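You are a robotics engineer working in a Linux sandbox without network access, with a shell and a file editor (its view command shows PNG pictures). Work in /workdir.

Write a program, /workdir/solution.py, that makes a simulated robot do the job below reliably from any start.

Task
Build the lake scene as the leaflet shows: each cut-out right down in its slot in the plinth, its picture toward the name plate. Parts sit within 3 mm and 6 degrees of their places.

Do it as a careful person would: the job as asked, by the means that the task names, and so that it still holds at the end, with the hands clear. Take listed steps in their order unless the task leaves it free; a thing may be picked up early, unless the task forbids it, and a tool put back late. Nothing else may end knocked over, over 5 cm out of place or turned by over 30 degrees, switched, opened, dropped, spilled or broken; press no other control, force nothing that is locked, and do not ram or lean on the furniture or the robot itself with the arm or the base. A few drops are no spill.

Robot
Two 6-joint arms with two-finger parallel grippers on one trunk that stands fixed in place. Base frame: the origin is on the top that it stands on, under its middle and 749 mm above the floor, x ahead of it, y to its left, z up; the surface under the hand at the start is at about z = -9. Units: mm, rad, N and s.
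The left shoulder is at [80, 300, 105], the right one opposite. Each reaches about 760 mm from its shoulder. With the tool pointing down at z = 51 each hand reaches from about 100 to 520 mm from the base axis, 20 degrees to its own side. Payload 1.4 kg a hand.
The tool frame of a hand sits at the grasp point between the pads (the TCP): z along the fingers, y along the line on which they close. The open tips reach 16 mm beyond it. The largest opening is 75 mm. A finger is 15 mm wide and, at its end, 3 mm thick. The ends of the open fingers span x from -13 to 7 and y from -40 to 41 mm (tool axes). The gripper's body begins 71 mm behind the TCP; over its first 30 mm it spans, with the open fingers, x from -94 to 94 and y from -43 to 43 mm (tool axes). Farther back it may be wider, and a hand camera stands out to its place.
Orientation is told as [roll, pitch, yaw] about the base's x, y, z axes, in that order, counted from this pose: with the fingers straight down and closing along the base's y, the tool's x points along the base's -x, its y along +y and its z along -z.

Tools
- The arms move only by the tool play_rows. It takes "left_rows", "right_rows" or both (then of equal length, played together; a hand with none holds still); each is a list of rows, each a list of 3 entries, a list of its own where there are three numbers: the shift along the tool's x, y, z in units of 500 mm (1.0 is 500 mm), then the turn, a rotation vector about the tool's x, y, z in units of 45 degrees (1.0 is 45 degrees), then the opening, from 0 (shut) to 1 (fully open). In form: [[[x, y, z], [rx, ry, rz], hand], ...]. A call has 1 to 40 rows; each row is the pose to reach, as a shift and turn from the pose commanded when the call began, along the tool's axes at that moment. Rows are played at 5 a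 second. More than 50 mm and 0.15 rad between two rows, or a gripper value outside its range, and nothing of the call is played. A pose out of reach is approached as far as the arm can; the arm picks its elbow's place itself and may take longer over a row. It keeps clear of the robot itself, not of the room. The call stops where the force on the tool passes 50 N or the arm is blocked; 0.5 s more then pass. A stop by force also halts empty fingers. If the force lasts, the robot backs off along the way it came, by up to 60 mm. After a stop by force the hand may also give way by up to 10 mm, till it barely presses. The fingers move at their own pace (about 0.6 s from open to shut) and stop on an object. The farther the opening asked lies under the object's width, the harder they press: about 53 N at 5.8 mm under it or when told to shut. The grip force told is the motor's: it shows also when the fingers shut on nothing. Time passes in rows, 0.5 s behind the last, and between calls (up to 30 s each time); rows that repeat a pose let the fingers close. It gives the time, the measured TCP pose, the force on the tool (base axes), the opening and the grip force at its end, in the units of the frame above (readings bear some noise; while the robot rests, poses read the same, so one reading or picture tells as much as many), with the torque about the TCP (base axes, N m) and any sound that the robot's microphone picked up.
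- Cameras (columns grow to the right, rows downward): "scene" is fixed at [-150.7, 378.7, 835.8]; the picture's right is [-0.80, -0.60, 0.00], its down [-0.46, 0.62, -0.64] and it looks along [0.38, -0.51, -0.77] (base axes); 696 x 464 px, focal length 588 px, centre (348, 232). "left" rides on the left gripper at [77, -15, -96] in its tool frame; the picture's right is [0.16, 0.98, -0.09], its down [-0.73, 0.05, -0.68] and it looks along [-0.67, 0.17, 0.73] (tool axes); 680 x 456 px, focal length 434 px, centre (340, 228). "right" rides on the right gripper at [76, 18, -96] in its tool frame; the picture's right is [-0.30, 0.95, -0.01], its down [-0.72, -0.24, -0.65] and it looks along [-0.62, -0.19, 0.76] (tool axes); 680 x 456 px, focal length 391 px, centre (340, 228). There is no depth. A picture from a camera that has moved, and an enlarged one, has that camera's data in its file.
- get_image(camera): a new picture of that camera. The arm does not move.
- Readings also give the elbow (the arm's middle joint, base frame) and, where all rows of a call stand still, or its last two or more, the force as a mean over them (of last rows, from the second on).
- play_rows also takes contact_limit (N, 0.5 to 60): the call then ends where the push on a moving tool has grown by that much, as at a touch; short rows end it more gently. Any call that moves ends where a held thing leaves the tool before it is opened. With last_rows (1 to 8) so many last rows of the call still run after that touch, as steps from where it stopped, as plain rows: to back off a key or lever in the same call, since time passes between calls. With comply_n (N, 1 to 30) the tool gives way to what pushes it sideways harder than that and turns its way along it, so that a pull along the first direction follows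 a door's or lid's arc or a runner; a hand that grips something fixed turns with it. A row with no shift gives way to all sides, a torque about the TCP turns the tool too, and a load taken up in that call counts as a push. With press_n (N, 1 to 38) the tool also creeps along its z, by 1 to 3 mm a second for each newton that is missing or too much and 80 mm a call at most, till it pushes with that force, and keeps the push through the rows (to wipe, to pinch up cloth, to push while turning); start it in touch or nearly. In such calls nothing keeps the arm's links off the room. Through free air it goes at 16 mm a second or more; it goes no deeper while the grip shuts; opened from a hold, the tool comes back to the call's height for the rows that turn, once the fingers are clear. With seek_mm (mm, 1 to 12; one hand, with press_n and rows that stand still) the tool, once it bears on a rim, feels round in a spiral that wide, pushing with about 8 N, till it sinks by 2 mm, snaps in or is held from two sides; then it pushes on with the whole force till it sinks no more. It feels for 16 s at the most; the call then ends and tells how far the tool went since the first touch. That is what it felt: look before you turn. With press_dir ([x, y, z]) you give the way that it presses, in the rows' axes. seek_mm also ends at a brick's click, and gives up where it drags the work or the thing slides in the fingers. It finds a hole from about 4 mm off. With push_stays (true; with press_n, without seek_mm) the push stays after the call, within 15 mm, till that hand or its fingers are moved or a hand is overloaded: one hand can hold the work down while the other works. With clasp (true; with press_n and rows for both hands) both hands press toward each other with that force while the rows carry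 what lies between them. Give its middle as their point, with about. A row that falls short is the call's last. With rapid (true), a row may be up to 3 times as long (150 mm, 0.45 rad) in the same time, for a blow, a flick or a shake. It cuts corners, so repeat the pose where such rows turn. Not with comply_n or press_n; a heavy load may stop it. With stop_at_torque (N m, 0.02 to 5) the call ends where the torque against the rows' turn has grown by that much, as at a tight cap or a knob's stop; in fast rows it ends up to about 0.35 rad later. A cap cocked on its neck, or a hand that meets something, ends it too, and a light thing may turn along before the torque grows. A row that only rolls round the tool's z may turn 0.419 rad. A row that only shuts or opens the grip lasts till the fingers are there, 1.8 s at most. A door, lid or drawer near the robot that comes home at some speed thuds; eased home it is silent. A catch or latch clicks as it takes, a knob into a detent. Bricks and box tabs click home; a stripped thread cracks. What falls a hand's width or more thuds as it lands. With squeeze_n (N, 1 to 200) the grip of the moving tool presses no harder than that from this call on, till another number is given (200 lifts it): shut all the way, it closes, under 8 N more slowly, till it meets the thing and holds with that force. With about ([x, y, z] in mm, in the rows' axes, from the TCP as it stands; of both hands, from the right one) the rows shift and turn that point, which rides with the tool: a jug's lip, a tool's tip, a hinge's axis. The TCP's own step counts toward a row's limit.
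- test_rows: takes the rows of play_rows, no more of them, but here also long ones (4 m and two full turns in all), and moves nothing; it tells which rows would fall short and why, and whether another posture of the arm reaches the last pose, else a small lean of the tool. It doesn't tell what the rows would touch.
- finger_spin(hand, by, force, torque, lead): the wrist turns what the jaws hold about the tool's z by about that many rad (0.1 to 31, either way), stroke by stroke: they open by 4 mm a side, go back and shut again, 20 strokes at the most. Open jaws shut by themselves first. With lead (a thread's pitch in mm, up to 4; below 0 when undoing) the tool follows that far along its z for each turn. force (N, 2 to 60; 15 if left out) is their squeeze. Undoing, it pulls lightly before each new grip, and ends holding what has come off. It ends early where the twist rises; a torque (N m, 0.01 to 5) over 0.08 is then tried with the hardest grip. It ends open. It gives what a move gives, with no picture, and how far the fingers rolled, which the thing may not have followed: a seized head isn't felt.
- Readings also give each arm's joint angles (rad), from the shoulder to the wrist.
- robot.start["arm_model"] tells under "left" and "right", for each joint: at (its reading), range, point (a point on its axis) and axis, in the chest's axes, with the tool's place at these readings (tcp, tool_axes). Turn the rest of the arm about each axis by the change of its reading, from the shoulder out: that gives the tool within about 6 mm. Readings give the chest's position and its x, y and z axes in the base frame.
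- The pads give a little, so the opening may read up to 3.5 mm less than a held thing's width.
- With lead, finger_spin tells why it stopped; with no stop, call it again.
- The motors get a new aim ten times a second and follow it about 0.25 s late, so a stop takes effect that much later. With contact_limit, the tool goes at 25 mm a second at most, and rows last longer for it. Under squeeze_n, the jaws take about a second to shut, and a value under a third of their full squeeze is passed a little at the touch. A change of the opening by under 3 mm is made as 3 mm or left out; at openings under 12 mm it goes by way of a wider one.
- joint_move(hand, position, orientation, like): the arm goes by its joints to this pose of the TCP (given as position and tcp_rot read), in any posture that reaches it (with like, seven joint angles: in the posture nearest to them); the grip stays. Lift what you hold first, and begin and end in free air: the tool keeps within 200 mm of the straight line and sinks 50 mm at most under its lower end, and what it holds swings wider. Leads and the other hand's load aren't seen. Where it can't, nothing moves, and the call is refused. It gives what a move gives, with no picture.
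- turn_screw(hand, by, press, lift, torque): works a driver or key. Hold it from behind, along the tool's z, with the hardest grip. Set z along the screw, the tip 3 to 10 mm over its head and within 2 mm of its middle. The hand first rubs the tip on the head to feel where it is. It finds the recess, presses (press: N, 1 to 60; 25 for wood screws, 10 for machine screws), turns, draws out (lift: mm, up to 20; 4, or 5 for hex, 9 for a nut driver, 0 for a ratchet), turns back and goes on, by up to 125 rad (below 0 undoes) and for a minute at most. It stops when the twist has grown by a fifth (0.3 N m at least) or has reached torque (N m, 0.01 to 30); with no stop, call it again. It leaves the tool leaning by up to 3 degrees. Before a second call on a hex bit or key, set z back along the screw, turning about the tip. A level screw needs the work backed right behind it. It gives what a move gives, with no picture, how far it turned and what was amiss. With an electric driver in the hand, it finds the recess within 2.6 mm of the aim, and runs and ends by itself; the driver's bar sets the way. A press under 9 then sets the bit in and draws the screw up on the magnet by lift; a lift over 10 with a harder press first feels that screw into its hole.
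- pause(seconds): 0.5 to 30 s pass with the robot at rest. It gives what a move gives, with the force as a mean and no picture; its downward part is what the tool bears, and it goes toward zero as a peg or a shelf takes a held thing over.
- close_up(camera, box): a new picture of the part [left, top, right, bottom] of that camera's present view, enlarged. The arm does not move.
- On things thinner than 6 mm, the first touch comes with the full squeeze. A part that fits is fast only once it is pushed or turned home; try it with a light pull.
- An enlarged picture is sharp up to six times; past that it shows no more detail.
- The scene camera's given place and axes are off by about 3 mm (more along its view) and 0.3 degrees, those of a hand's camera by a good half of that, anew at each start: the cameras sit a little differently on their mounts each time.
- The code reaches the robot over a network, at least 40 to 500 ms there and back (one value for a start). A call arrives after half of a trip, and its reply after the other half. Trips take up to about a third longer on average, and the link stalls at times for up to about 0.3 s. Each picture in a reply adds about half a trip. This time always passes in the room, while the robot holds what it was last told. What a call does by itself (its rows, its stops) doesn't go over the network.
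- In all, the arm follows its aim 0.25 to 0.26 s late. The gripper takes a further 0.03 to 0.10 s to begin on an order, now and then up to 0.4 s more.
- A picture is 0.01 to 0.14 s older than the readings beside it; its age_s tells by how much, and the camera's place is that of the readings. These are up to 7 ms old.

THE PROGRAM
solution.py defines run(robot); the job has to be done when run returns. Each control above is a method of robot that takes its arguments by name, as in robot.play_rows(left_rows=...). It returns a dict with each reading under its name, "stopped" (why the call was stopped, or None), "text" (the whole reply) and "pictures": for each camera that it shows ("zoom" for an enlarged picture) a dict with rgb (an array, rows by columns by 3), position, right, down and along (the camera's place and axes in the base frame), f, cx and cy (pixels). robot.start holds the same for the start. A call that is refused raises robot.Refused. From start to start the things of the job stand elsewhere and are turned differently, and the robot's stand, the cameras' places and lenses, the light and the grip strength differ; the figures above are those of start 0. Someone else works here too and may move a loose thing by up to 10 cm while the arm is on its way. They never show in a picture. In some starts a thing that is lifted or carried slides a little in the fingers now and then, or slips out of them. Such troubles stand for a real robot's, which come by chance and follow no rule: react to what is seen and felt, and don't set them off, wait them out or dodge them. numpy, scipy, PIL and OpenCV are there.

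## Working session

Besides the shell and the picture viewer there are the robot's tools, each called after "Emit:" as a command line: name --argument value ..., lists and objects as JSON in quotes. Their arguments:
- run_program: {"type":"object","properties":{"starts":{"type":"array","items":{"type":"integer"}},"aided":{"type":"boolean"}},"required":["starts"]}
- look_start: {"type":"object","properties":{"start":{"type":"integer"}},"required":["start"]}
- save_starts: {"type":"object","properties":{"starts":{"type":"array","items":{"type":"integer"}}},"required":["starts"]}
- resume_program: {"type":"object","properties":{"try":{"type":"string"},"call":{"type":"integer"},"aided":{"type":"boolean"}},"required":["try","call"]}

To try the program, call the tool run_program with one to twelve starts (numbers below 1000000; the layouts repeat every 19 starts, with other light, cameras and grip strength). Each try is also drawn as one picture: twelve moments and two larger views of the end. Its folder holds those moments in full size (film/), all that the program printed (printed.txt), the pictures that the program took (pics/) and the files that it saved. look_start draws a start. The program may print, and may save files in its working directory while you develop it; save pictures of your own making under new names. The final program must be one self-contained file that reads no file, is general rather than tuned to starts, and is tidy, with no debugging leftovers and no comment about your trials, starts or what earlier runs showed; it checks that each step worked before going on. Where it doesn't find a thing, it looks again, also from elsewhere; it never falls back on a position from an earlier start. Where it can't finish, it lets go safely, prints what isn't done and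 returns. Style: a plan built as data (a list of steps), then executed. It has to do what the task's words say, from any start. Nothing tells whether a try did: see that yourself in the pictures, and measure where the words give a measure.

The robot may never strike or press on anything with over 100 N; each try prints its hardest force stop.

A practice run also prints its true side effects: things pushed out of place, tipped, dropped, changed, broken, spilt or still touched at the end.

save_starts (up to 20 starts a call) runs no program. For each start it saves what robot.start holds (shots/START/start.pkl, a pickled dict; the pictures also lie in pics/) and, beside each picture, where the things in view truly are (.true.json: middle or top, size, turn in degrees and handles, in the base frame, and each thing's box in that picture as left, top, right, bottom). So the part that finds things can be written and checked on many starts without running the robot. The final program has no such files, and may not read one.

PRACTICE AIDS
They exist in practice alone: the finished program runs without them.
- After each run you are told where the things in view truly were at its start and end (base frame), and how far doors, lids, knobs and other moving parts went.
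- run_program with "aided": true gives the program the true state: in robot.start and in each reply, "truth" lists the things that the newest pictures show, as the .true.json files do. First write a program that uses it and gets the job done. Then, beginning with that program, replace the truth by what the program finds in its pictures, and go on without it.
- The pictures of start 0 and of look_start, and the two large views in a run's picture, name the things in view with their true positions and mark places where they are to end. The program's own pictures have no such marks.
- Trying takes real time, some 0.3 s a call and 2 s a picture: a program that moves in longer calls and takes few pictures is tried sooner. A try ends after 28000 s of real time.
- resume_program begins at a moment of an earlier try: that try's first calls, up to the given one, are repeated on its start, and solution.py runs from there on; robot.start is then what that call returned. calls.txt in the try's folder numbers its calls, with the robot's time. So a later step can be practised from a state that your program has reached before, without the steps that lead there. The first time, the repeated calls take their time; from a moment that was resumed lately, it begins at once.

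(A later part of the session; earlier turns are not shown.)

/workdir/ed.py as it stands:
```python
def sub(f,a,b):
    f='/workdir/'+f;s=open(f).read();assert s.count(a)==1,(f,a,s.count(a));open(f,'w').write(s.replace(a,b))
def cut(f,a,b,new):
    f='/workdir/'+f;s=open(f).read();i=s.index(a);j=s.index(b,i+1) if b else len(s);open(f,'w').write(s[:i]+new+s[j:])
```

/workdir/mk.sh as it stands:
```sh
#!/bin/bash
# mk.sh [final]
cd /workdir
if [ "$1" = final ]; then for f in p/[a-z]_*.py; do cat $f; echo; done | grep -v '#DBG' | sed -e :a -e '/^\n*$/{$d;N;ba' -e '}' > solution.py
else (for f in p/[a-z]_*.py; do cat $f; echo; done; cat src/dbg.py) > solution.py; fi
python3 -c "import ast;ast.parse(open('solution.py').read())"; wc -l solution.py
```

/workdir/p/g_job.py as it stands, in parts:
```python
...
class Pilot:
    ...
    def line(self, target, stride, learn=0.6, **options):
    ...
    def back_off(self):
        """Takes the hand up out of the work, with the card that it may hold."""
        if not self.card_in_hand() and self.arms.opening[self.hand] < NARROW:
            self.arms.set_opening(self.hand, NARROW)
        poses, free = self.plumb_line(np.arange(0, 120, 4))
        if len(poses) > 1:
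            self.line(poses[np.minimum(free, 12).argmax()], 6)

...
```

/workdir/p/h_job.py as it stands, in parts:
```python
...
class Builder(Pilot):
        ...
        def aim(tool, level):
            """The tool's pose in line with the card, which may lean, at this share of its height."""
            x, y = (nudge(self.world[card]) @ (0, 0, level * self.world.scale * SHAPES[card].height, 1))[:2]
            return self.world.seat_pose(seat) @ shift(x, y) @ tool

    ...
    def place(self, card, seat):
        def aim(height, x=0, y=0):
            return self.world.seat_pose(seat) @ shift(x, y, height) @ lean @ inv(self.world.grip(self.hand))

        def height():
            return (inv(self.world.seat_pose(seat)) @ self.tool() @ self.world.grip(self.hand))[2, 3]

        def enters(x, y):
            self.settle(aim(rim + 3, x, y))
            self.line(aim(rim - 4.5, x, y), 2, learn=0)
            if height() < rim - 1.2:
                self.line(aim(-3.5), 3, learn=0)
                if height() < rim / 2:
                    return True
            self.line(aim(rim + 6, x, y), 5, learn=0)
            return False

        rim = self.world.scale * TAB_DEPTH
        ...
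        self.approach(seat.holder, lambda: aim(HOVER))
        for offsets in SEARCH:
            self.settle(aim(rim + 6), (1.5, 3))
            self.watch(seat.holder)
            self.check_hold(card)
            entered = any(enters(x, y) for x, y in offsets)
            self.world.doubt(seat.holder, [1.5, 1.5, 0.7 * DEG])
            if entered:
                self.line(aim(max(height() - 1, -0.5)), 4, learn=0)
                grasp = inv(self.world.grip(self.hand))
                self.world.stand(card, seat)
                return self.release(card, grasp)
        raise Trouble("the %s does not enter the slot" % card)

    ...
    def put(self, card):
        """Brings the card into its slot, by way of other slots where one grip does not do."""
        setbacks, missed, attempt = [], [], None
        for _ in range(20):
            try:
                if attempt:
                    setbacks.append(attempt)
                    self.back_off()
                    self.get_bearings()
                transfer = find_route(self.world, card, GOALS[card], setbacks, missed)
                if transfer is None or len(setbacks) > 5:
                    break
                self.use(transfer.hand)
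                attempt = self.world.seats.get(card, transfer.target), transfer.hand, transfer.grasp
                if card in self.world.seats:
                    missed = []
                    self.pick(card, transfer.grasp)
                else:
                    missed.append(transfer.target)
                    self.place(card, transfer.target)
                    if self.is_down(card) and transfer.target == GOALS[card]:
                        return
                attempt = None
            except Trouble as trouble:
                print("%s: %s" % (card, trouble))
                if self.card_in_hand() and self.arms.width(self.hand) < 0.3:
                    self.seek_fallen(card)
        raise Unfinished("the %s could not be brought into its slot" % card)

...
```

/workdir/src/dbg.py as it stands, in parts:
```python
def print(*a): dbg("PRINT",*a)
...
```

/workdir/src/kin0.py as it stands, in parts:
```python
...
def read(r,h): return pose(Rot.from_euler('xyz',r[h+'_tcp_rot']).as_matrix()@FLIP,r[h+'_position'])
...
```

Emit:
run_program --starts '[0,1,2,3,4,5,6,7,8]' --aided true

```text
start 0: the program ran to its end; ended at 259 s after 119 calls; force stops 0; side effects: none; picture: runs/024_start0/film.png
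truly, at the start (base frame, mm): slotted plinth middle [229.0, -66.0, 12.0], turned -27.0 degrees; sky cut-out middle [351.0, -268.0, 63.0], turned -85.0 degrees; mountain cut-out middle [305.0, -272.0, 49.0], turned 95.0 degrees; hill cut-out middle [309.0, 167.0, 33.0], turned 95.0 degrees; maple cut-out middle [270.0, 119.0, 53.0], turned -85.0 degrees; pine cut-out middle [260.0, 210.0, 48.0], turned 95.0 degrees; lake cut-out middle [220.0, 159.0, 20.0], turned 95.0 degrees; boat cut-out middle [212.0, -239.0, 37.0], turned 95.0 degrees; swan cut-out middle [171.0, 198.0, 28.0], turned -85.0 degrees; reed cut-out middle [265.0, -323.0, 28.0], turned 95.0 degrees; tent cut-out middle [179.0, 113.0, 23.0], turned 95.0 degrees; lake scene leaflet middle [535.0, -71.0, 121.0], turned -78.0 degrees; lake scene work board middle [262.0, -57.0, 2.0], turned -85.0 degrees
truly, at the end (base frame, mm): slotted plinth middle [229.0, -66.0, 12.0], turned -27.0 degrees; sky cut-out middle [257.0, -13.0, 75.0], turned -27.0 degrees; mountain cut-out middle [247.0, -32.0, 60.0], turned -27.0 degrees; hill cut-out middle [282.0, 166.0, 30.0], turned 100.0 degrees; maple cut-out middle [266.0, 118.0, 53.0], turned -85.0 degrees; pine cut-out middle [258.0, 209.0, 48.0], turned 95.0 degrees; lake cut-out middle [220.0, 159.0, 20.0], turned 95.0 degrees; boat cut-out middle [212.0, -239.0, 37.0], turned 95.0 degrees; swan cut-out middle [172.0, 198.0, 28.0], turned -85.0 degrees; reed cut-out middle [265.0, -323.0, 28.0], turned 95.0 degrees; tent cut-out middle [179.0, 113.0, 23.0], turned 95.0 degrees; label middle [120.0, -763.0, 67.0], turned -85.0 degrees; label feeder middle [168.0, -758.0, 29.0], turned -85.0 degrees

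start 1: the program ran to its end; ended at 573 s after 362 calls; force stops 0; side effects: none; picture: runs/024_start1/film.png
truly, at the start (base frame, mm): slotted plinth middle [297.0, 17.0, 18.0], turned -95.0 degrees; sky cut-out middle [366.0, -218.0, 70.0], turned -91.0 degrees; mountain cut-out middle [318.0, -218.0, 55.0], turned 89.0 degrees; hill cut-out middle [372.0, 229.0, 38.0], turned 89.0 degrees; maple cut-out middle [327.0, 184.0, 59.0], turned -91.0 degrees; pine cut-out middle [327.0, 277.0, 54.0], turned 89.0 degrees; lake cut-out middle [281.0, 230.0, 26.0], turned 89.0 degrees; swan cut-out middle [236.0, 275.0, 33.0], turned -91.0 degrees; reed cut-out middle [272.0, -264.0, 34.0], turned 89.0 degrees; tent cut-out middle [234.0, 188.0, 29.0], turned 89.0 degrees; gold mist bottle middle [307.0, -457.0, 66.0], turned 40.0 degrees; lake scene leaflet middle [548.0, 57.0, 119.0], turned -97.0 degrees; lake scene work board middle [300.0, 6.0, 8.0], turned -91.0 degrees
truly, at the end (base frame, mm): slotted plinth middle [297.0, 17.0, 18.0], turned -95.0 degrees; sky cut-out middle [357.0, 12.0, 81.0], turned -95.0 degrees; mountain cut-out middle [335.0, 13.0, 66.0], turned -95.0 degrees; hill cut-out middle [317.0, 15.0, 50.0], turned -95.0 degrees; maple cut-out middle [302.0, 72.0, 70.0], turned -95.0 degrees; pine cut-out middle [292.0, -44.0, 66.0], turned -95.0 degrees; lake cut-out middle [277.0, 19.0, 37.0], turned -95.0 degrees; tent cut-out middle [233.0, -35.0, 40.0], turned -95.0 degrees; gold mist bottle middle [307.0, -457.0, 66.0], turned 40.0 degrees; label feeder middle [128.0, -681.0, 34.0], turned -91.0 degrees

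start 2: the program ran to its end; ended at 287 s after 173 calls; force stops 0; side effects: none; picture: runs/024_start2/film.png
truly, at the start (base frame, mm): slotted plinth middle [328.0, -79.0, 15.0], turned 89.0 degrees; sky cut-out middle [414.0, -300.0, 69.0], turned -86.0 degrees; mountain cut-out middle [364.0, -303.0, 54.0], turned 94.0 degrees; hill cut-out middle [379.0, 166.0, 37.0], turned 94.0 degrees; maple cut-out middle [338.0, 116.0, 58.0], turned -86.0 degrees; lake cut-out middle [284.0, 160.0, 24.0], turned 94.0 degrees; boat cut-out middle [265.0, -265.0, 42.0], turned 94.0 degrees; swan cut-out middle [233.0, 202.0, 31.0], turned -86.0 degrees; reed cut-out middle [319.0, -356.0, 32.0], turned 94.0 degrees; tent cut-out middle [240.0, 112.0, 27.0], turned 94.0 degrees; lake scene work board middle [324.0, -72.0, 4.0], turned -86.0 degrees; lake scene leaflet middle [596.0, -91.0, 124.0], turned -77.0 degrees; mat cleaner bottle middle [631.0, 259.0, 62.0], turned -17.0 degrees
truly, at the end (base frame, mm): slotted plinth middle [328.0, -79.0, 15.0], turned 89.0 degrees; sky cut-out middle [262.0, -78.0, 81.0], turned 89.0 degrees; mountain cut-out middle [287.0, -78.0, 65.0], turned 89.0 degrees; hill cut-out middle [307.0, -79.0, 49.0], turned 89.0 degrees; maple cut-out middle [411.0, -300.0, 57.0], turned -86.0 degrees; pine cut-out middle [328.0, 213.0, 53.0], turned 94.0 degrees; lake cut-out middle [284.0, 160.0, 24.0], turned 94.0 degrees; boat cut-out middle [265.0, -265.0, 42.0], turned 94.0 degrees; swan cut-out middle [233.0, 202.0, 31.0], turned -86.0 degrees; reed cut-out middle [319.0, -356.0, 32.0], turned 94.0 degrees; tent cut-out middle [240.0, 112.0, 27.0], turned 94.0 degrees; label middle [164.0, -774.0, 68.0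], turned -86.0 degrees; label feeder middle [212.0, -771.0, 30.0], turned -86.0 degrees

start 3: the program ran to its end; ended at 795 s after 298 calls; force stops 0; side effects: none; picture: runs/024_start3/film.png
truly, at the start (base frame, mm): slotted plinth middle [307.0, -112.0, 16.0], turned -91.0 degrees; sky cut-out middle [403.0, -324.0, 68.0], turned -83.0 degrees; mountain cut-out middle [348.0, 118.0, 53.0], turned -83.0 degrees; hill cut-out middle [356.0, -329.0, 37.0], turned -83.0 degrees; maple cut-out middle [309.0, 68.0, 57.0], turned -83.0 degrees; lake cut-out middle [257.0, 107.0, 24.0], turned 97.0 degrees; boat cut-out middle [260.0, -298.0, 42.0], turned 97.0 degrees; swan cut-out middle [207.0, 145.0, 32.0], turned -83.0 degrees; reed cut-out middle [316.0, -382.0, 32.0], turned 97.0 degrees; tent cut-out middle [217.0, 59.0, 27.0], turned 97.0 degrees; lake scene work board middle [306.0, -111.0, 6.0], turned -83.0 degrees; lake scene leaflet middle [557.0, -45.0, 125.0], turned -93.0 degrees
truly, at the end (base frame, mm): slotted plinth middle [307.0, -112.0, 16.0], turned -91.0 degrees; sky cut-out middle [370.0, -113.0, 79.0], turned -91.0 degrees; mountain cut-out middle [299.0, -112.0, 30.0], turned -91.0 degrees; hill cut-out middle [356.0, -329.0, 37.0], turned -83.0 degrees; maple cut-out middle [310.0, 68.0, 57.0], turned -83.0 degrees; pine cut-out middle [297.0, 160.0, 53.0], turned 97.0 degrees; lake cut-out middle [257.0, 107.0, 24.0], turned 97.0 degrees; boat cut-out middle [260.0, -298.0, 42.0], turned 97.0 degrees; swan cut-out middle [207.0, 145.0, 32.0], turned -83.0 degrees; reed cut-out middle [316.0, -382.0, 32.0], turned 97.0 degrees; tent cut-out middle [217.0, 59.0, 27.0], turned 97.0 degrees; label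 middle [183.0, -821.0, 70.0], turned -83.0 degrees; label feeder middle [231.0, -815.0, 32.0], turned -83.0 degrees

start 4: the program ran to its end; ended at 713 s after 412 calls; force stops 0; side effects: none; picture: runs/024_start4/film.png
truly, at the start (base frame, mm): slotted plinth middle [240.0, -26.0, 20.0], turned -50.0 degrees; sky cut-out middle [336.0, -291.0, 75.0], turned -97.0 degrees; mountain cut-out middle [287.0, -285.0, 59.0], turned 83.0 degrees; hill cut-out middle [390.0, 175.0, 42.0], turned 83.0 degrees; maple cut-out middle [338.0, 133.0, 63.0], turned -97.0 degrees; pine cut-out middle [348.0, 230.0, 58.0], turned 84.0 degrees; lake cut-out middle [294.0, 186.0, 28.0], turned 83.0 degrees; swan cut-out middle [252.0, 238.0, 36.0], turned -97.0 degrees; reed cut-out middle [234.0, -329.0, 37.0], turned 83.0 degrees; tent cut-out middle [242.0, 147.0, 32.0], turned 83.0 degrees; brush pot middle [564.0, 357.0, 45.0], turned -95.0 degrees; lake scene work board middle [291.0, -50.0, 9.0], turned -97.0 degrees; lake scene leaflet middle [558.0, 2.0, 136.0], turned -103.0 degrees
truly, at the end (base frame, mm): slotted plinth middle [240.0, -26.0, 20.0], turned -50.0 degrees; sky cut-out middle [287.0, 14.0, 87.0], turned -50.0 degrees; mountain cut-out middle [271.0, 1.0, 71.0], turned -50.0 degrees; hill cut-out middle [256.0, -12.0, 53.0], turned -50.0 degrees; maple cut-out middle [202.0, 19.0, 75.0], turned -50.0 degrees; lake cut-out middle [224.0, -39.0, 40.0], turned -50.0 degrees; boat cut-out middle [195.0, -38.0, 59.0], turned -50.0 degrees; reed cut-out middle [152.0, -19.0, 49.0], turned -50.0 degrees

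start 5: the program ran to its end; ended at 646 s after 411 calls; force stops 0; side effects: none; picture: runs/024_start5/film.png
truly, at the start (base frame, mm): slotted plinth middle [271.0, -109.0, 17.0], turned 171.0 degrees; sky cut-out middle [368.0, -327.0, 72.0], turned -95.0 degrees; mountain cut-out middle [410.0, 140.0, 56.0], turned -95.0 degrees; hill cut-out middle [319.0, -323.0, 39.0], turned -95.0 degrees; maple cut-out middle [359.0, 96.0, 60.0], turned -95.0 degrees; pine cut-out middle [366.0, 193.0, 55.0], turned 85.0 degrees; lake cut-out middle [314.0, 149.0, 26.0], turned 85.0 degrees; boat cut-out middle [228.0, -269.0, 44.0], turned 85.0 degrees; swan cut-out middle [271.0, 199.0, 34.0], turned -95.0 degrees; reed cut-out middle [266.0, -368.0, 34.0], turned 85.0 degrees; tent cut-out middle [262.0, 108.0, 29.0], turned 85.0 degrees; lake scene work board middle [316.0, -87.0, 6.0], turned -95.0 degrees; lake scene leaflet middle [586.0, -81.0, 136.0], turned -100.0 degrees
truly, at the end (base frame, mm): slotted plinth middle [271.0, -109.0, 17.0], turned 171.0 degrees; sky cut-out middle [260.0, -173.0, 84.0], turned 171.0 degrees; mountain cut-out middle [264.0, -150.0, 68.0], turned 171.0 degrees; hill cut-out middle [267.0, -130.0, 51.0], turned 171.0 degrees; maple cut-out middle [328.0, -118.0, 72.0], turned 171.0 degrees; pine cut-out middle [207.0, -98.0, 68.0], turned 171.0 degrees; lake cut-out middle [274.0, -88.0, 38.0], turned 171.0 degrees; boat cut-out middle [297.0, -71.0, 56.0], turned 170.0 degrees; swan cut-out middle [251.0, -63.0, 46.0], turned 171.0 degrees; reed cut-out middle [342.0, -57.0, 46.0], turned 171.0 degrees; tent cut-out middle [222.0, -37.0, 41.0], turned 170.0 degrees; label feeder middle [95.0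, -760.0, 32.0], turned -95.0 degrees

start 6: the program ran to its end; ended at 412 s after 219 calls; force stops 0; side effects: none; picture: runs/024_start6/film.png
truly, at the start (base frame, mm): slotted plinth middle [323.0, 46.0, 21.0], turned -104.0 degrees; sky cut-out middle [368.0, -184.0, 73.0], turned -96.0 degrees; mountain cut-out middle [320.0, -178.0, 58.0], turned 84.0 degrees; hill cut-out middle [415.0, 261.0, 42.0], turned 84.0 degrees; maple cut-out middle [367.0, 220.0, 62.0], turned -96.0 degrees; pine cut-out middle [375.0, 314.0, 58.0], turned 84.0 degrees; lake cut-out middle [324.0, 271.0, 29.0], turned 84.0 degrees; boat cut-out middle [234.0, -126.0, 47.0], turned 84.0 degrees; swan cut-out middle [283.0, 320.0, 37.0], turned -96.0 degrees; reed cut-out middle [269.0, -221.0, 37.0], turned 84.0 degrees; tent cut-out middle [274.0, 234.0, 32.0], turned 84.0 degrees; lake scene leaflet middle [597.0, 114.0, 137.0], turned -100.0 degrees; mat cleaner bottle middle [277.0, 525.0, 69.0], turned 154.0 degrees; lake scene work board middle [322.0, 46.0, 11.0], turned -96.0 degrees; gold mist bottle middle [153.0, 500.0, 69.0], turned 153.0 degrees
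truly, at the end (base frame, mm): slotted plinth middle [323.0, 45.0, 21.0], turned -104.0 degrees; sky cut-out middle [380.0, 31.0, 85.0], turned -104.0 degrees; mountain cut-out middle [363.0, 34.0, 69.0], turned -104.0 degrees; hill cut-out middle [342.0, 40.0, 53.0], turned -104.0 degrees; maple cut-out middle [394.0, 218.0, 23.0], turned 84.0 degrees; pine cut-out middle [375.0, 314.0, 58.0], turned 84.0 degrees; lake cut-out middle [324.0, 271.0, 29.0], turned 84.0 degrees; boat cut-out middle [234.0, -126.0, 47.0], turned 84.0 degrees; swan cut-out middle [283.0, 320.0, 37.0], turned -96.0 degrees; reed cut-out middle [269.0, -221.0, 37.0], turned 84.0 degrees; tent cut-out middle [274.0, 234.0, 32.0], turned 84.0 degrees; gold mist bottle middle [153.0, 500.0, 69.0], turned 153.0 degrees; mat cleaner bottle middle [277.0, 525.0, 69.0], turned 154.0 degrees

start 7: the program ran to its end; ended at 652 s after 415 calls; force stops 0; side effects: none; picture: runs/024_start7/film.png
truly, at the start (base frame, mm): slotted plinth middle [293.0, -176.0, 14.0], turned 174.0 degrees; sky cut-out middle [337.0, -376.0, 68.0], turned -95.0 degrees; mountain cut-out middle [374.0, 82.0, 52.0], turned -95.0 degrees; hill cut-out middle [288.0, -372.0, 35.0], turned -95.0 degrees; maple cut-out middle [325.0, 39.0, 56.0], turned -95.0 degrees; pine cut-out middle [332.0, 135.0, 52.0], turned 85.0 degrees; lake cut-out middle [281.0, 90.0, 23.0], turned 85.0 degrees; boat cut-out middle [198.0, -320.0, 40.0], turned 85.0 degrees; swan cut-out middle [238.0, 139.0, 30.0], turned -95.0 degrees; reed cut-out middle [237.0, -417.0, 31.0], turned 85.0 degrees; tent cut-out middle [230.0, 50.0, 26.0], turned 85.0 degrees; lake scene work board middle [284.0, -141.0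, 4.0], turned -95.0 degrees; lake scene leaflet middle [566.0, -114.0, 125.0], turned -91.0 degrees
truly, at the end (base frame, mm): slotted plinth middle [293.0, -176.0, 14.0], turned 174.0 degrees; sky cut-out middle [286.0, -237.0, 80.0], turned 174.0 degrees; mountain cut-out middle [288.0, -216.0, 64.0], turned 174.0 degrees; hill cut-out middle [290.0, -196.0, 47.0], turned 174.0 degrees; maple cut-out middle [349.0, -182.0, 68.0], turned 174.0 degrees; pine cut-out middle [230.0, -168.0, 64.0], turned 174.0 degrees; lake cut-out middle [294.0, -155.0, 34.0], turned 174.0 degrees; boat cut-out middle [316.0, -137.0, 52.0], turned 174.0 degrees; swan cut-out middle [271.0, -132.0, 42.0], turned 174.0 degrees; reed cut-out middle [359.0, -121.0, 42.0], turned 174.0 degrees; tent cut-out middle [241.0, -108.0, 37.0], turned 173.0 degrees; label middle [18.0, -810.0, 67.0], turned -95.0 degrees; label feeder middle [66.0, -815.0, 29.0], turned -95.0 degrees

start 8: the program ran to its end; ended at 420 s after 240 calls; force stops 0; side effects: none; picture: runs/024_start8/film.png
truly, at the start (base frame, mm): slotted plinth middle [313.0, -136.0, 13.0], turned -96.0 degrees; sky cut-out middle [377.0, -376.0, 67.0], turned -93.0 degrees; mountain cut-out middle [396.0, 82.0, 51.0], turned 87.0 degrees; hill cut-out middle [329.0, -374.0, 35.0], turned 87.0 degrees; maple cut-out middle [349.0, 37.0, 55.0], turned -93.0 degrees; pine cut-out middle [352.0, 133.0, 51.0], turned 87.0 degrees; lake cut-out middle [303.0, 86.0, 22.0], turned 87.0 degrees; boat cut-out middle [237.0, -325.0, 39.0], turned 87.0 degrees; swan cut-out middle [258.0, 133.0, 29.0], turned -93.0 degrees; reed cut-out middle [280.0, -420.0, 30.0], turned 87.0 degrees; tent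 cut-out middle [254.0, 44.0, 25.0], turned 87.0 degrees; brush pot middle [503.0, -386.0, 39.0], turned 95.0 degrees; mat cleaner bottle middle [593.0, 306.0, 61.0], turned -84.0 degrees; lake scene work board middle [316.0, -144.0, 3.0], turned -93.0 degrees; lake scene leaflet middle [585.0, -47.0, 130.0], turned -91.0 degrees
truly, at the end (base frame, mm): slotted plinth middle [313.0, -136.0, 13.0], turned -96.0 degrees; sky cut-out middle [377.0, -144.0, 78.0], turned -96.0 degrees; mountain cut-out middle [354.0, -141.0, 63.0], turned -96.0 degrees; hill cut-out middle [335.0, -139.0, 46.0], turned -96.0 degrees; maple cut-out middle [319.0, -80.0, 67.0], turned -96.0 degrees; pine cut-out middle [293.0, -147.0, 27.0], turned 49.0 degrees; lake cut-out middle [303.0, 86.0, 22.0], turned 87.0 degrees; boat cut-out middle [237.0, -325.0, 39.0], turned 87.0 degrees; reed cut-out middle [280.0, -420.0, 30.0], turned 87.0 degrees; label middle [77.0, -823.0, 67.0], turned -93.0 degrees; label feeder middle [125.0, -826.0, 29.0], turned -93.0 degrees; brush pot middle [503.0, -386.0, 39.0], turned 95.0 degrees
```

```bash
cd /workdir && python3 sm.py 24 900
```

```text
0:  <CASE 7> skyRx3 mouR hilR <INJECT drop> <hill: left the tool>(BAD) <Stopped, as the hill has slipped out of the fingers and stands i> cpu19.
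1:  <CASE 4> skyR mouR hilL <INJECT drop> <hill: left the tool> hilL mapL pinL lakL boaR swaL reeR tenL ^sky. DONE cpu36.
2:  <CASE 5> skyR mouR hilL mapR mapR <Stopped, as injected. Not done: put maple, put pine, put lake, p> cpu25.
3:  <CASE 8> <INJECT move plinth (60, -15, 25)> [L3W] [L4W] [L5L] skyR mouR [L25L] [L26L] [L27L] [L28L] [L29L] <mountain: the right hand's camera does not find the plinth and t> [L30L] [L31L] [L32L] [L33L] <mountain: the right hand's camera does not find the plinth and t> [L34L] [L35L] [L36L] [L37L] <mountain: the right hand's camera does not find the plinth and t> [L38L] [L39L] [L40L] [L41L] <mountain: the right hand's camera does not find the plinth and t> [L42L] [L43L] [L44L] [L45L] <mountain: the right hand's camera does not find the plinth and t> [L46L] [L47L] [L48L] [L49L] <mountain: the right hand's camera does not find the plinth and t> [L50L] [L51L] [L52L] [L53L] <mountain: the right hand's camera does not find the plinth and t> [L54L] [L55L] [L56L] [L57L] <mountain: the right hand's camera does not find the plinth and t> [L58L] [L59L] [L60L] [L61L] <mountain: the right hand's came
4:  <CASE 3> <INJECT move board (-40, 50, 0)> <INJECT move plinth (-40, 50, 0)> skyR [L8L] <sky: the board is not where it was> [L9L] skyR mouR hilL mapL pinL lakL boaR swaL swaL reeR tenL tenL ^sky..... DONE cpu53.
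5:  <CASE 0> skyR <INJECT move plinth (70, 10, 15)> [L13L] <sky: the plinth is not where it was> [L14L] skyR mouRx2 hilR mapR pinL pinR lakL boaR swaL reeR tenL ^mou. DONE cpu53.
6:  <CASE 6> skyR mouR mouR hilL mapL <Stopped, as injected. Not done: put maple, put pine, put lake, p> cpu104
7:  <CASE 1> skyR <INJECT move plinth (-21, 5, 3)> [L13W] [L14W] [L15W] [L16W] [L17W] [L18W](BAD) skyR [L19W] [L27W] [L28W]x2(BAD) skyR [L29W] [L30W] [L31W] mouR hilR(BAD) hilR mapR pinL lakL boaR swaR reeR tenL. DONE cpu54.
8:  <CASE 2> skyR mouL mouR <INJECT move plinth (-45, 15, -12)> hilR [L35W] [L36W] [L37W] [L38W] [L39W] [L40L] <hill: the plinth is not where it was> [L41L] hilL mapRx2 pinR <pine: stopped in row 15 (right hand): the held thing left the to>(BAD) <Stopped, as the pine has slipped out of the fingers and stands i> cpu44.
```

```bash
cd /workdir && awk '/== pick mountain/{f=1} f{print; n++} n>36{exit}' runs/024_start3/log.txt | tail -26 | sed 's/  */ /g' | cut -c1-200; tail -3 runs/024_start3/log.txt | cut -c1-200; echo; awk '/== pick pine/{f=1} f{print; n++} n>22{exit}' runs/024_start8/log.txt | tail -12 | sed 's/  */ /g'| cut -c1-200
```

```text
 c68 r n1 t118 lag [0. 0.9 0.8] F [-0. 0. -1.] w 12.9 
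 c69 r n1 t119 lag [-0.4 -0.2 0. ] F [-1. -2. -1.] w 12.9 
 c70 r n3 t121 lag [-0.7 -0.6 -1.4] F [-4. -3. -0.] w 0.9 
 L20 c71 boar:0.92/78 moun:0.90/43 lean -0.2/0 
 c72 r n7 t123 at [-1.6 1.6 25.8 -0. -0.1 -0.1] F [-5. -4. -3.] w 0.9 
 L21 c73 boar:0.87/86 moun:0.55/67 | grip [ 0.1 0. 0. 0. -0. 0. ] true[1.2 0.7 0.6]t0/0 
== place mountain right Seat(holder='plinth', x=0, y=42, facing=1)
 c74 r n15 t127 lag [ 1.8 -1.9 -2.1] F [-0. 0. 1.] w 0.9 
 L22 c75 boar:0.84/114 moun:0.68/67 plin:0.82/51 | grip [ 0.1 0.1 0. 0. -0.1 0. ] true[0.9 0.3 0.2]t8/7 dP [ 0.6 -0.4 -0.1] 
 c76 r n4 t130 at [-2.6 -1.5 23.7 1.3 -0.1 -0.2] F [-2. 0. 1.] w 0.9 
 L23 c77 boar:0.87/100 moun:0.88/67 plin:0.70/145 | grip [ 0.2 0. 0. 0. -0.1 0. ] true[ 1.4 -0.6 -0.1]t1/1 
 c78 r n2 t131 at [ 0.9 -0.5 17.6 1.4 -0.2 -0. ] F [2. 2. 1.] w 0.9 
 L24 c79 boar:0.89/98 moun:0.82/66 plin:0.69/158 | grip [ 0.2 0. 0. -0. -0.1 0. ] true[ 1.2 0.5 -0.1]t2/1 
 c80 r n1 t133 at [ 0.8 -1.1 13.8 1.4 -0.2 0. ] F [4. 1. 2.] w 0.9 
 c81 r n1 t133 at [ 0.9 -0.3 13.6 1.5 -0.1 -0. ] F [-3. 0. -1.] w 0.9 
TAP
 c82 r n4 t135 at [ 0.5 0.4 9.2 1.6 -0.1 -0.1] F [ 2. 1. 12.] w 0.9 
 c83 r n4 t136 at [ 1. -0.7 4.8 1.9 0.3 -0.5] F [-2. -0. 25.] w 0.9 
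 c84 r n2 t137 at [-0.1 0.4 8.9 1.9 0.4 -0.4] F [-4. -2. 14.] w 0.9 
== release mountain right 
 c85 r n3 t139 lag [ 0.2 0.3 -0.2] F [-0. -1. 2.] w 11.9 
 c86 r n5 t140 lag [ 2. -0.8 1.8] F [-4. -1. -2.] w 11.9 
 c87 r n15 t144 lag [ 0.3 -0.1 -1.4] F [ 0. -0. -1.] w 11.9 
 L25 c88 boar:0.89/93 moun:0.20/115 plin:0.31/150 sky:0.13/66 lean 0.0/90 LOST plinth
== get_bearings right 
 c89 r n9 t148 lag [-0.9 1.2 1.2] F [1. 0. 1.] w 11.9 
  c297 r n1 t791 lag [-0.2  0.4  0.1] F [1. 1. 2.] w 11.9  
  c298 r n18 t795 lag [ 5.7 -0.8  1.2] F [2. 0. 2.] w 11.9  
cpu 264.870179779

 c225 r n7 t376 at [-0.4 -0.1 26.5 -0. 0.7 0.1] F [-6. -8. -2.] w 1.6 
 L67 c226 boar:0.95/62 pine:0.61/72 | grip [-0.1 -0. -0. -0. 0. -0. ] true[ 0.6 -0. 0.4]t1/0 
== place pine right Seat(holder='plinth', x=63.9, y=0, facing=-1)
 c227 r n17 t385 lag [-21.6 15.8 -11.4] F [2. 0. 1.] w 0.0 STOP stopped in row 15 (right hand): the held thing left the tool; the commanded pose is now the measured one heard: thud
TROUBLE place stopped in row 15 (right hand): the held thing left the tool; the commanded pose is now the measured one
PRINT pine: stopped in row 15 (right hand): the held thing left the tool; the commanded pose is now the measured one
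== back_off right 
 c228 r n3 t386 lag [ 0.1 -0. 0. ] F [ 1. 0. -0.] w 5.9 
 c229 r n1 t387 lag [ 0.6 -0.8 -0.2] F [-2. 0. -2.] w 5.9 
 c230 r n15 t391 lag [ 1.1 -0.1 1. ] F [-3. 0. -2.] w 5.9 
 c231 r n15 t394 lag [ 0.9 -0.2 -1.1] F [-1. -1. 1.] w 5.9 
 L68 c232 boar:0.86/22 pine:0.07/79 plin:0.77/163 lean -0.1/90 dP [-0. -0.7 0.1] 
```

```bash
cd /workdir && cat > t_tap.py <<'E'
import glob,re,numpy as np
R=[];M=[]
for d in sorted(glob.glob('runs/02[0-24-9]_*')+glob.glob('runs/019_*')):
    try: L=open(d+'/log.txt').read().split('\n')
    except: continue
    for i,l in enumerate(L):
        if l.startswith('== place'): card=l.split()[2]+':'+l.split("'")[1][0]
        if l=='TAP':
            v=[]
            for m in L[i+1:i+4]:
                m=re.search(r'at \[(.*?)\] F \[(.*?)\]',m)
                if m: v+= [float(m[1].split()[2]),float(m[2].split()[2])]
            if L[i+4].startswith('== release'):
                seen=next((x for x in L[i:] if x.startswith(('== seen','TROUBLE'))),'')
                R.append((d[6:],card,v,' '.join(seen.split()[:4])))
            else: M.append((d[6:],card,v))
A=np.array([r[2] for r in R if len(r[2])==6]);np.set_printoptions(precision=1,suppress=True)
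print(len(A),len(M));print(np.percentile(A,[0,1,10,50,90,99,100],axis=0))
for r in R:
    if len(r[2])==6 and (r[2][2]>1.2 or r[2][4]>1.8 or r[2][0]>8.8 or r[2][1]>7 or 'True' not in r[3]): print(*r)
B=np.array([m[2][:2] for m in M if len(m[2])>=2]);print('missed');print(np.percentile(B,[0,10,50,90,100],axis=0).T)
for m in M:
    if len(m[2])>=4 and m[2][2]<12: print(*m)
E
python3 t_tap.py
```

```text
447 54
[[ 4.  -4.  -2.2  1.  -1.2 -4. ]
 [ 4.5 -3.  -1.7  3.  -1.  -3. ]
 [ 5.3  0.  -1.2  6.  -0.6 -2. ]
 [ 6.4  1.  -0.6  9.   0.   0. ]
 [ 7.5  2.   0.2 12.   0.9  4. ]
 [ 8.7  8.   2.5 20.1  3.1  7. ]
 [ 9.3 12.   4.8 29.   8.9 17. ]]
20_start47 lake:p [9.3, 6.0, -1.4, 5.0, -0.9, -0.0] == seen lake True
20_start55 mountain:p [7.1, 1.0, 1.4, 13.0, 2.0, 1.0] == seen mountain True
20_start56 reed:p [6.8, 1.0, 2.5, 14.0, 2.9, 5.0] == seen reed True
20_start58 reed:p [6.6, -2.0, 2.4, 12.0, 2.7, 6.0] == seen reed True
21_start63 reed:p [6.6, 2.0, 2.2, 18.0, 3.0, 6.0] == seen reed True
21_start65 sky:p [5.9, 1.0, 1.5, 12.0, 2.1, 2.0] == seen sky True
21_start65 swan:p [6.3, 1.0, 1.9, 23.0, 3.2, 8.0] == seen swan True
21_start65 reed:p [6.2, -0.0, 2.0, 15.0, 2.8, 5.0] == seen reed True
21_start72 reed:p [8.0, 8.0, -0.5, 9.0, 0.1, -1.0] == seen reed True
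22_start83 sky:p [7.9, 0.0, 1.4, 19.0, 2.5, 3.0] == seen sky True
22_start83 hill:p [6.1, 2.0, 2.0, 19.0, 2.5, 7.0] == seen hill True
22_start83 lake:p [8.9, 4.0, -0.4, 8.0, 0.1, 2.0] == seen lake True
24_start2 maple:b [7.6, 1.0, -0.8, 9.0, 0.4, -1.0] 
24_start3 mountain:p [9.2, 12.0, 4.8, 25.0, 8.9, 14.0] TROUBLE get_bearings the right
24_start4 lake:p [7.0, 1.0, 1.3, 13.0, 1.8, 1.0] == seen lake True
24_start7 sky:p [9.2, 10.0, 3.0, 29.0, 5.0, 17.0] == seen sky False
24_start7 sky:p [8.0, 8.0, 2.5, 21.0, 4.4, 3.0] == seen sky False
24_start7 sky:p [7.8, 1.0, 1.6, 15.0, 2.0, -2.0] == seen sky True
24_start7 hill:p [8.6, 11.0, 4.0, 26.0, 7.5, 17.0] == seen hill False
24_start8 hill:p [8.6, 11.0, -0.9, 9.0, -0.6, 2.0] == seen hill True
missed
[[ 5.6  8.8  9.8 11.8 14.2]
 [ 0.   3.6  9.5 15.7 24. ]]
20_start55 hill:p [8.7, 3.0, 5.9, 23.0, 16.0, -1.0]
20_start56 hill:p [8.8, 6.0, 4.2, 2.0, 17.4, -2.0]
20_start56 reed:p [6.3, 1.0, 2.6, 12.0, 16.2, -1.0]
20_start56 reed:p [5.6, 0.0, 2.5, 12.0, 16.9, -2.0]
20_start56 reed:p [6.6, 1.0, 2.5, 11.0, 16.7, -2.0]
20_start56 reed:p [6.3, -0.0, 2.6, 14.0, 16.4, -1.0]
20_start59 hill:p [8.8, 7.0, 7.0, 18.0, 16.5, -3.0]
20_start59 boat:p [9.6, 10.0, 6.9, 23.0, 17.4, -1.0]
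21_start74 maple:p [9.2, 10.0, 5.9, 24.0, 15.3, -1.0]
```

```bash
cd /workdir && cat sl.py; python3 sl.py 24_3 24 25r; grep MOUNT runs/024_start3/log.txt
```

```text
from dev import *
# sl.py RUN idx... [RUN idx...] (suffix r = raw picture) -> pics/m1.png
o=[]
for a in sys.argv[1:]:
    if '_' in a: L=looks(a);r=a;continue
    l=L[int(a.rstrip('r'))];v=mkview(l)
    o.append(v.rgb if a.endswith('r') else overlay(mkworld(l['after']),v,1,r+' L'+a))
mont(o,'pics/m1.png',min(len(o),2 if len(o)<=4 else 3),(680,456) if len(o)<=4 else (560,376))
MOUNT left [ 0.4 -1.8 -1.3] 0.9551662201122432
MOUNT right [-0.7  0.6 -1.1] 0.980348456993981
```

View /workdir/pics/m1.png

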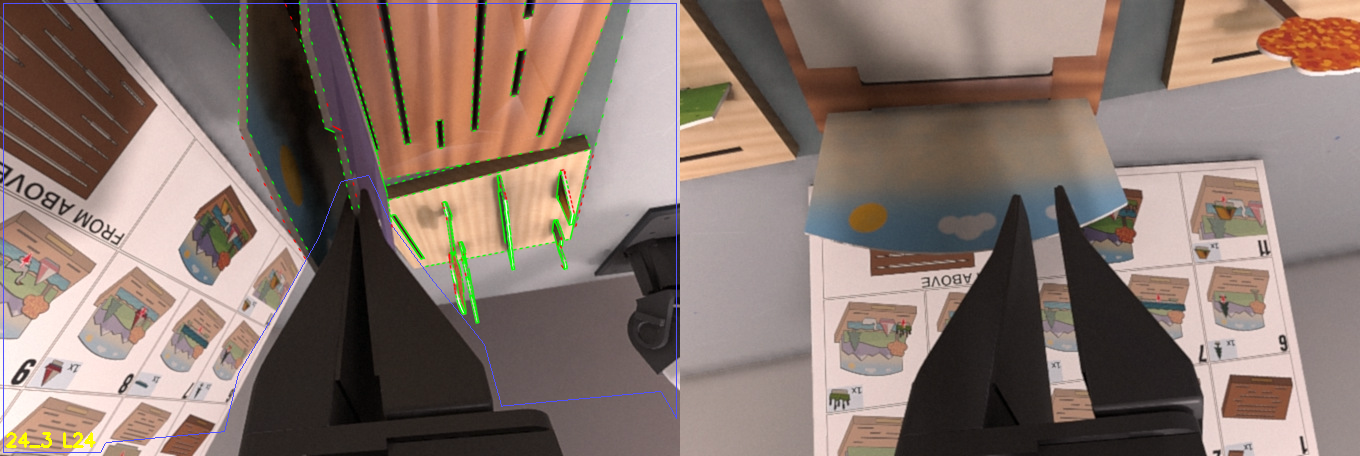

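```bash
cd /workdir && python3 - <<'E'
from ed import *
sub('p/h_job.py','''                self.line(aim(-3.5), 3, learn=0)
                if height() < rim / 2:
                    return True
''','''                self.line(aim(-3.5), 3, learn=0)
                for _ in range(2):    # the readings sink under a push, so the height counts only once that is off
                    self.line(aim(max(height() - 1, -0.5)), 4, learn=0)
                if height() < rim - 4.5:
                    return True
''')
sub('p/h_job.py','''                self.line(aim(max(height() - 1, -0.5)), 4, learn=0)
                grasp = inv''','''                grasp = inv''')
sub('p/h_job.py','''            try:
                if attempt:
                    setbacks.append(attempt)
                    self.back_off()
''','''            try:
                if attempt:
                    setbacks.append(attempt)
                    if len(setbacks) > 5:
                        break
                    self.back_off()
''')
sub('p/h_job.py','''if transfer is None or len(setbacks) > 5:''','''if transfer is None:''')
E
./mk.sh
```

```text
1589 solution.py
```

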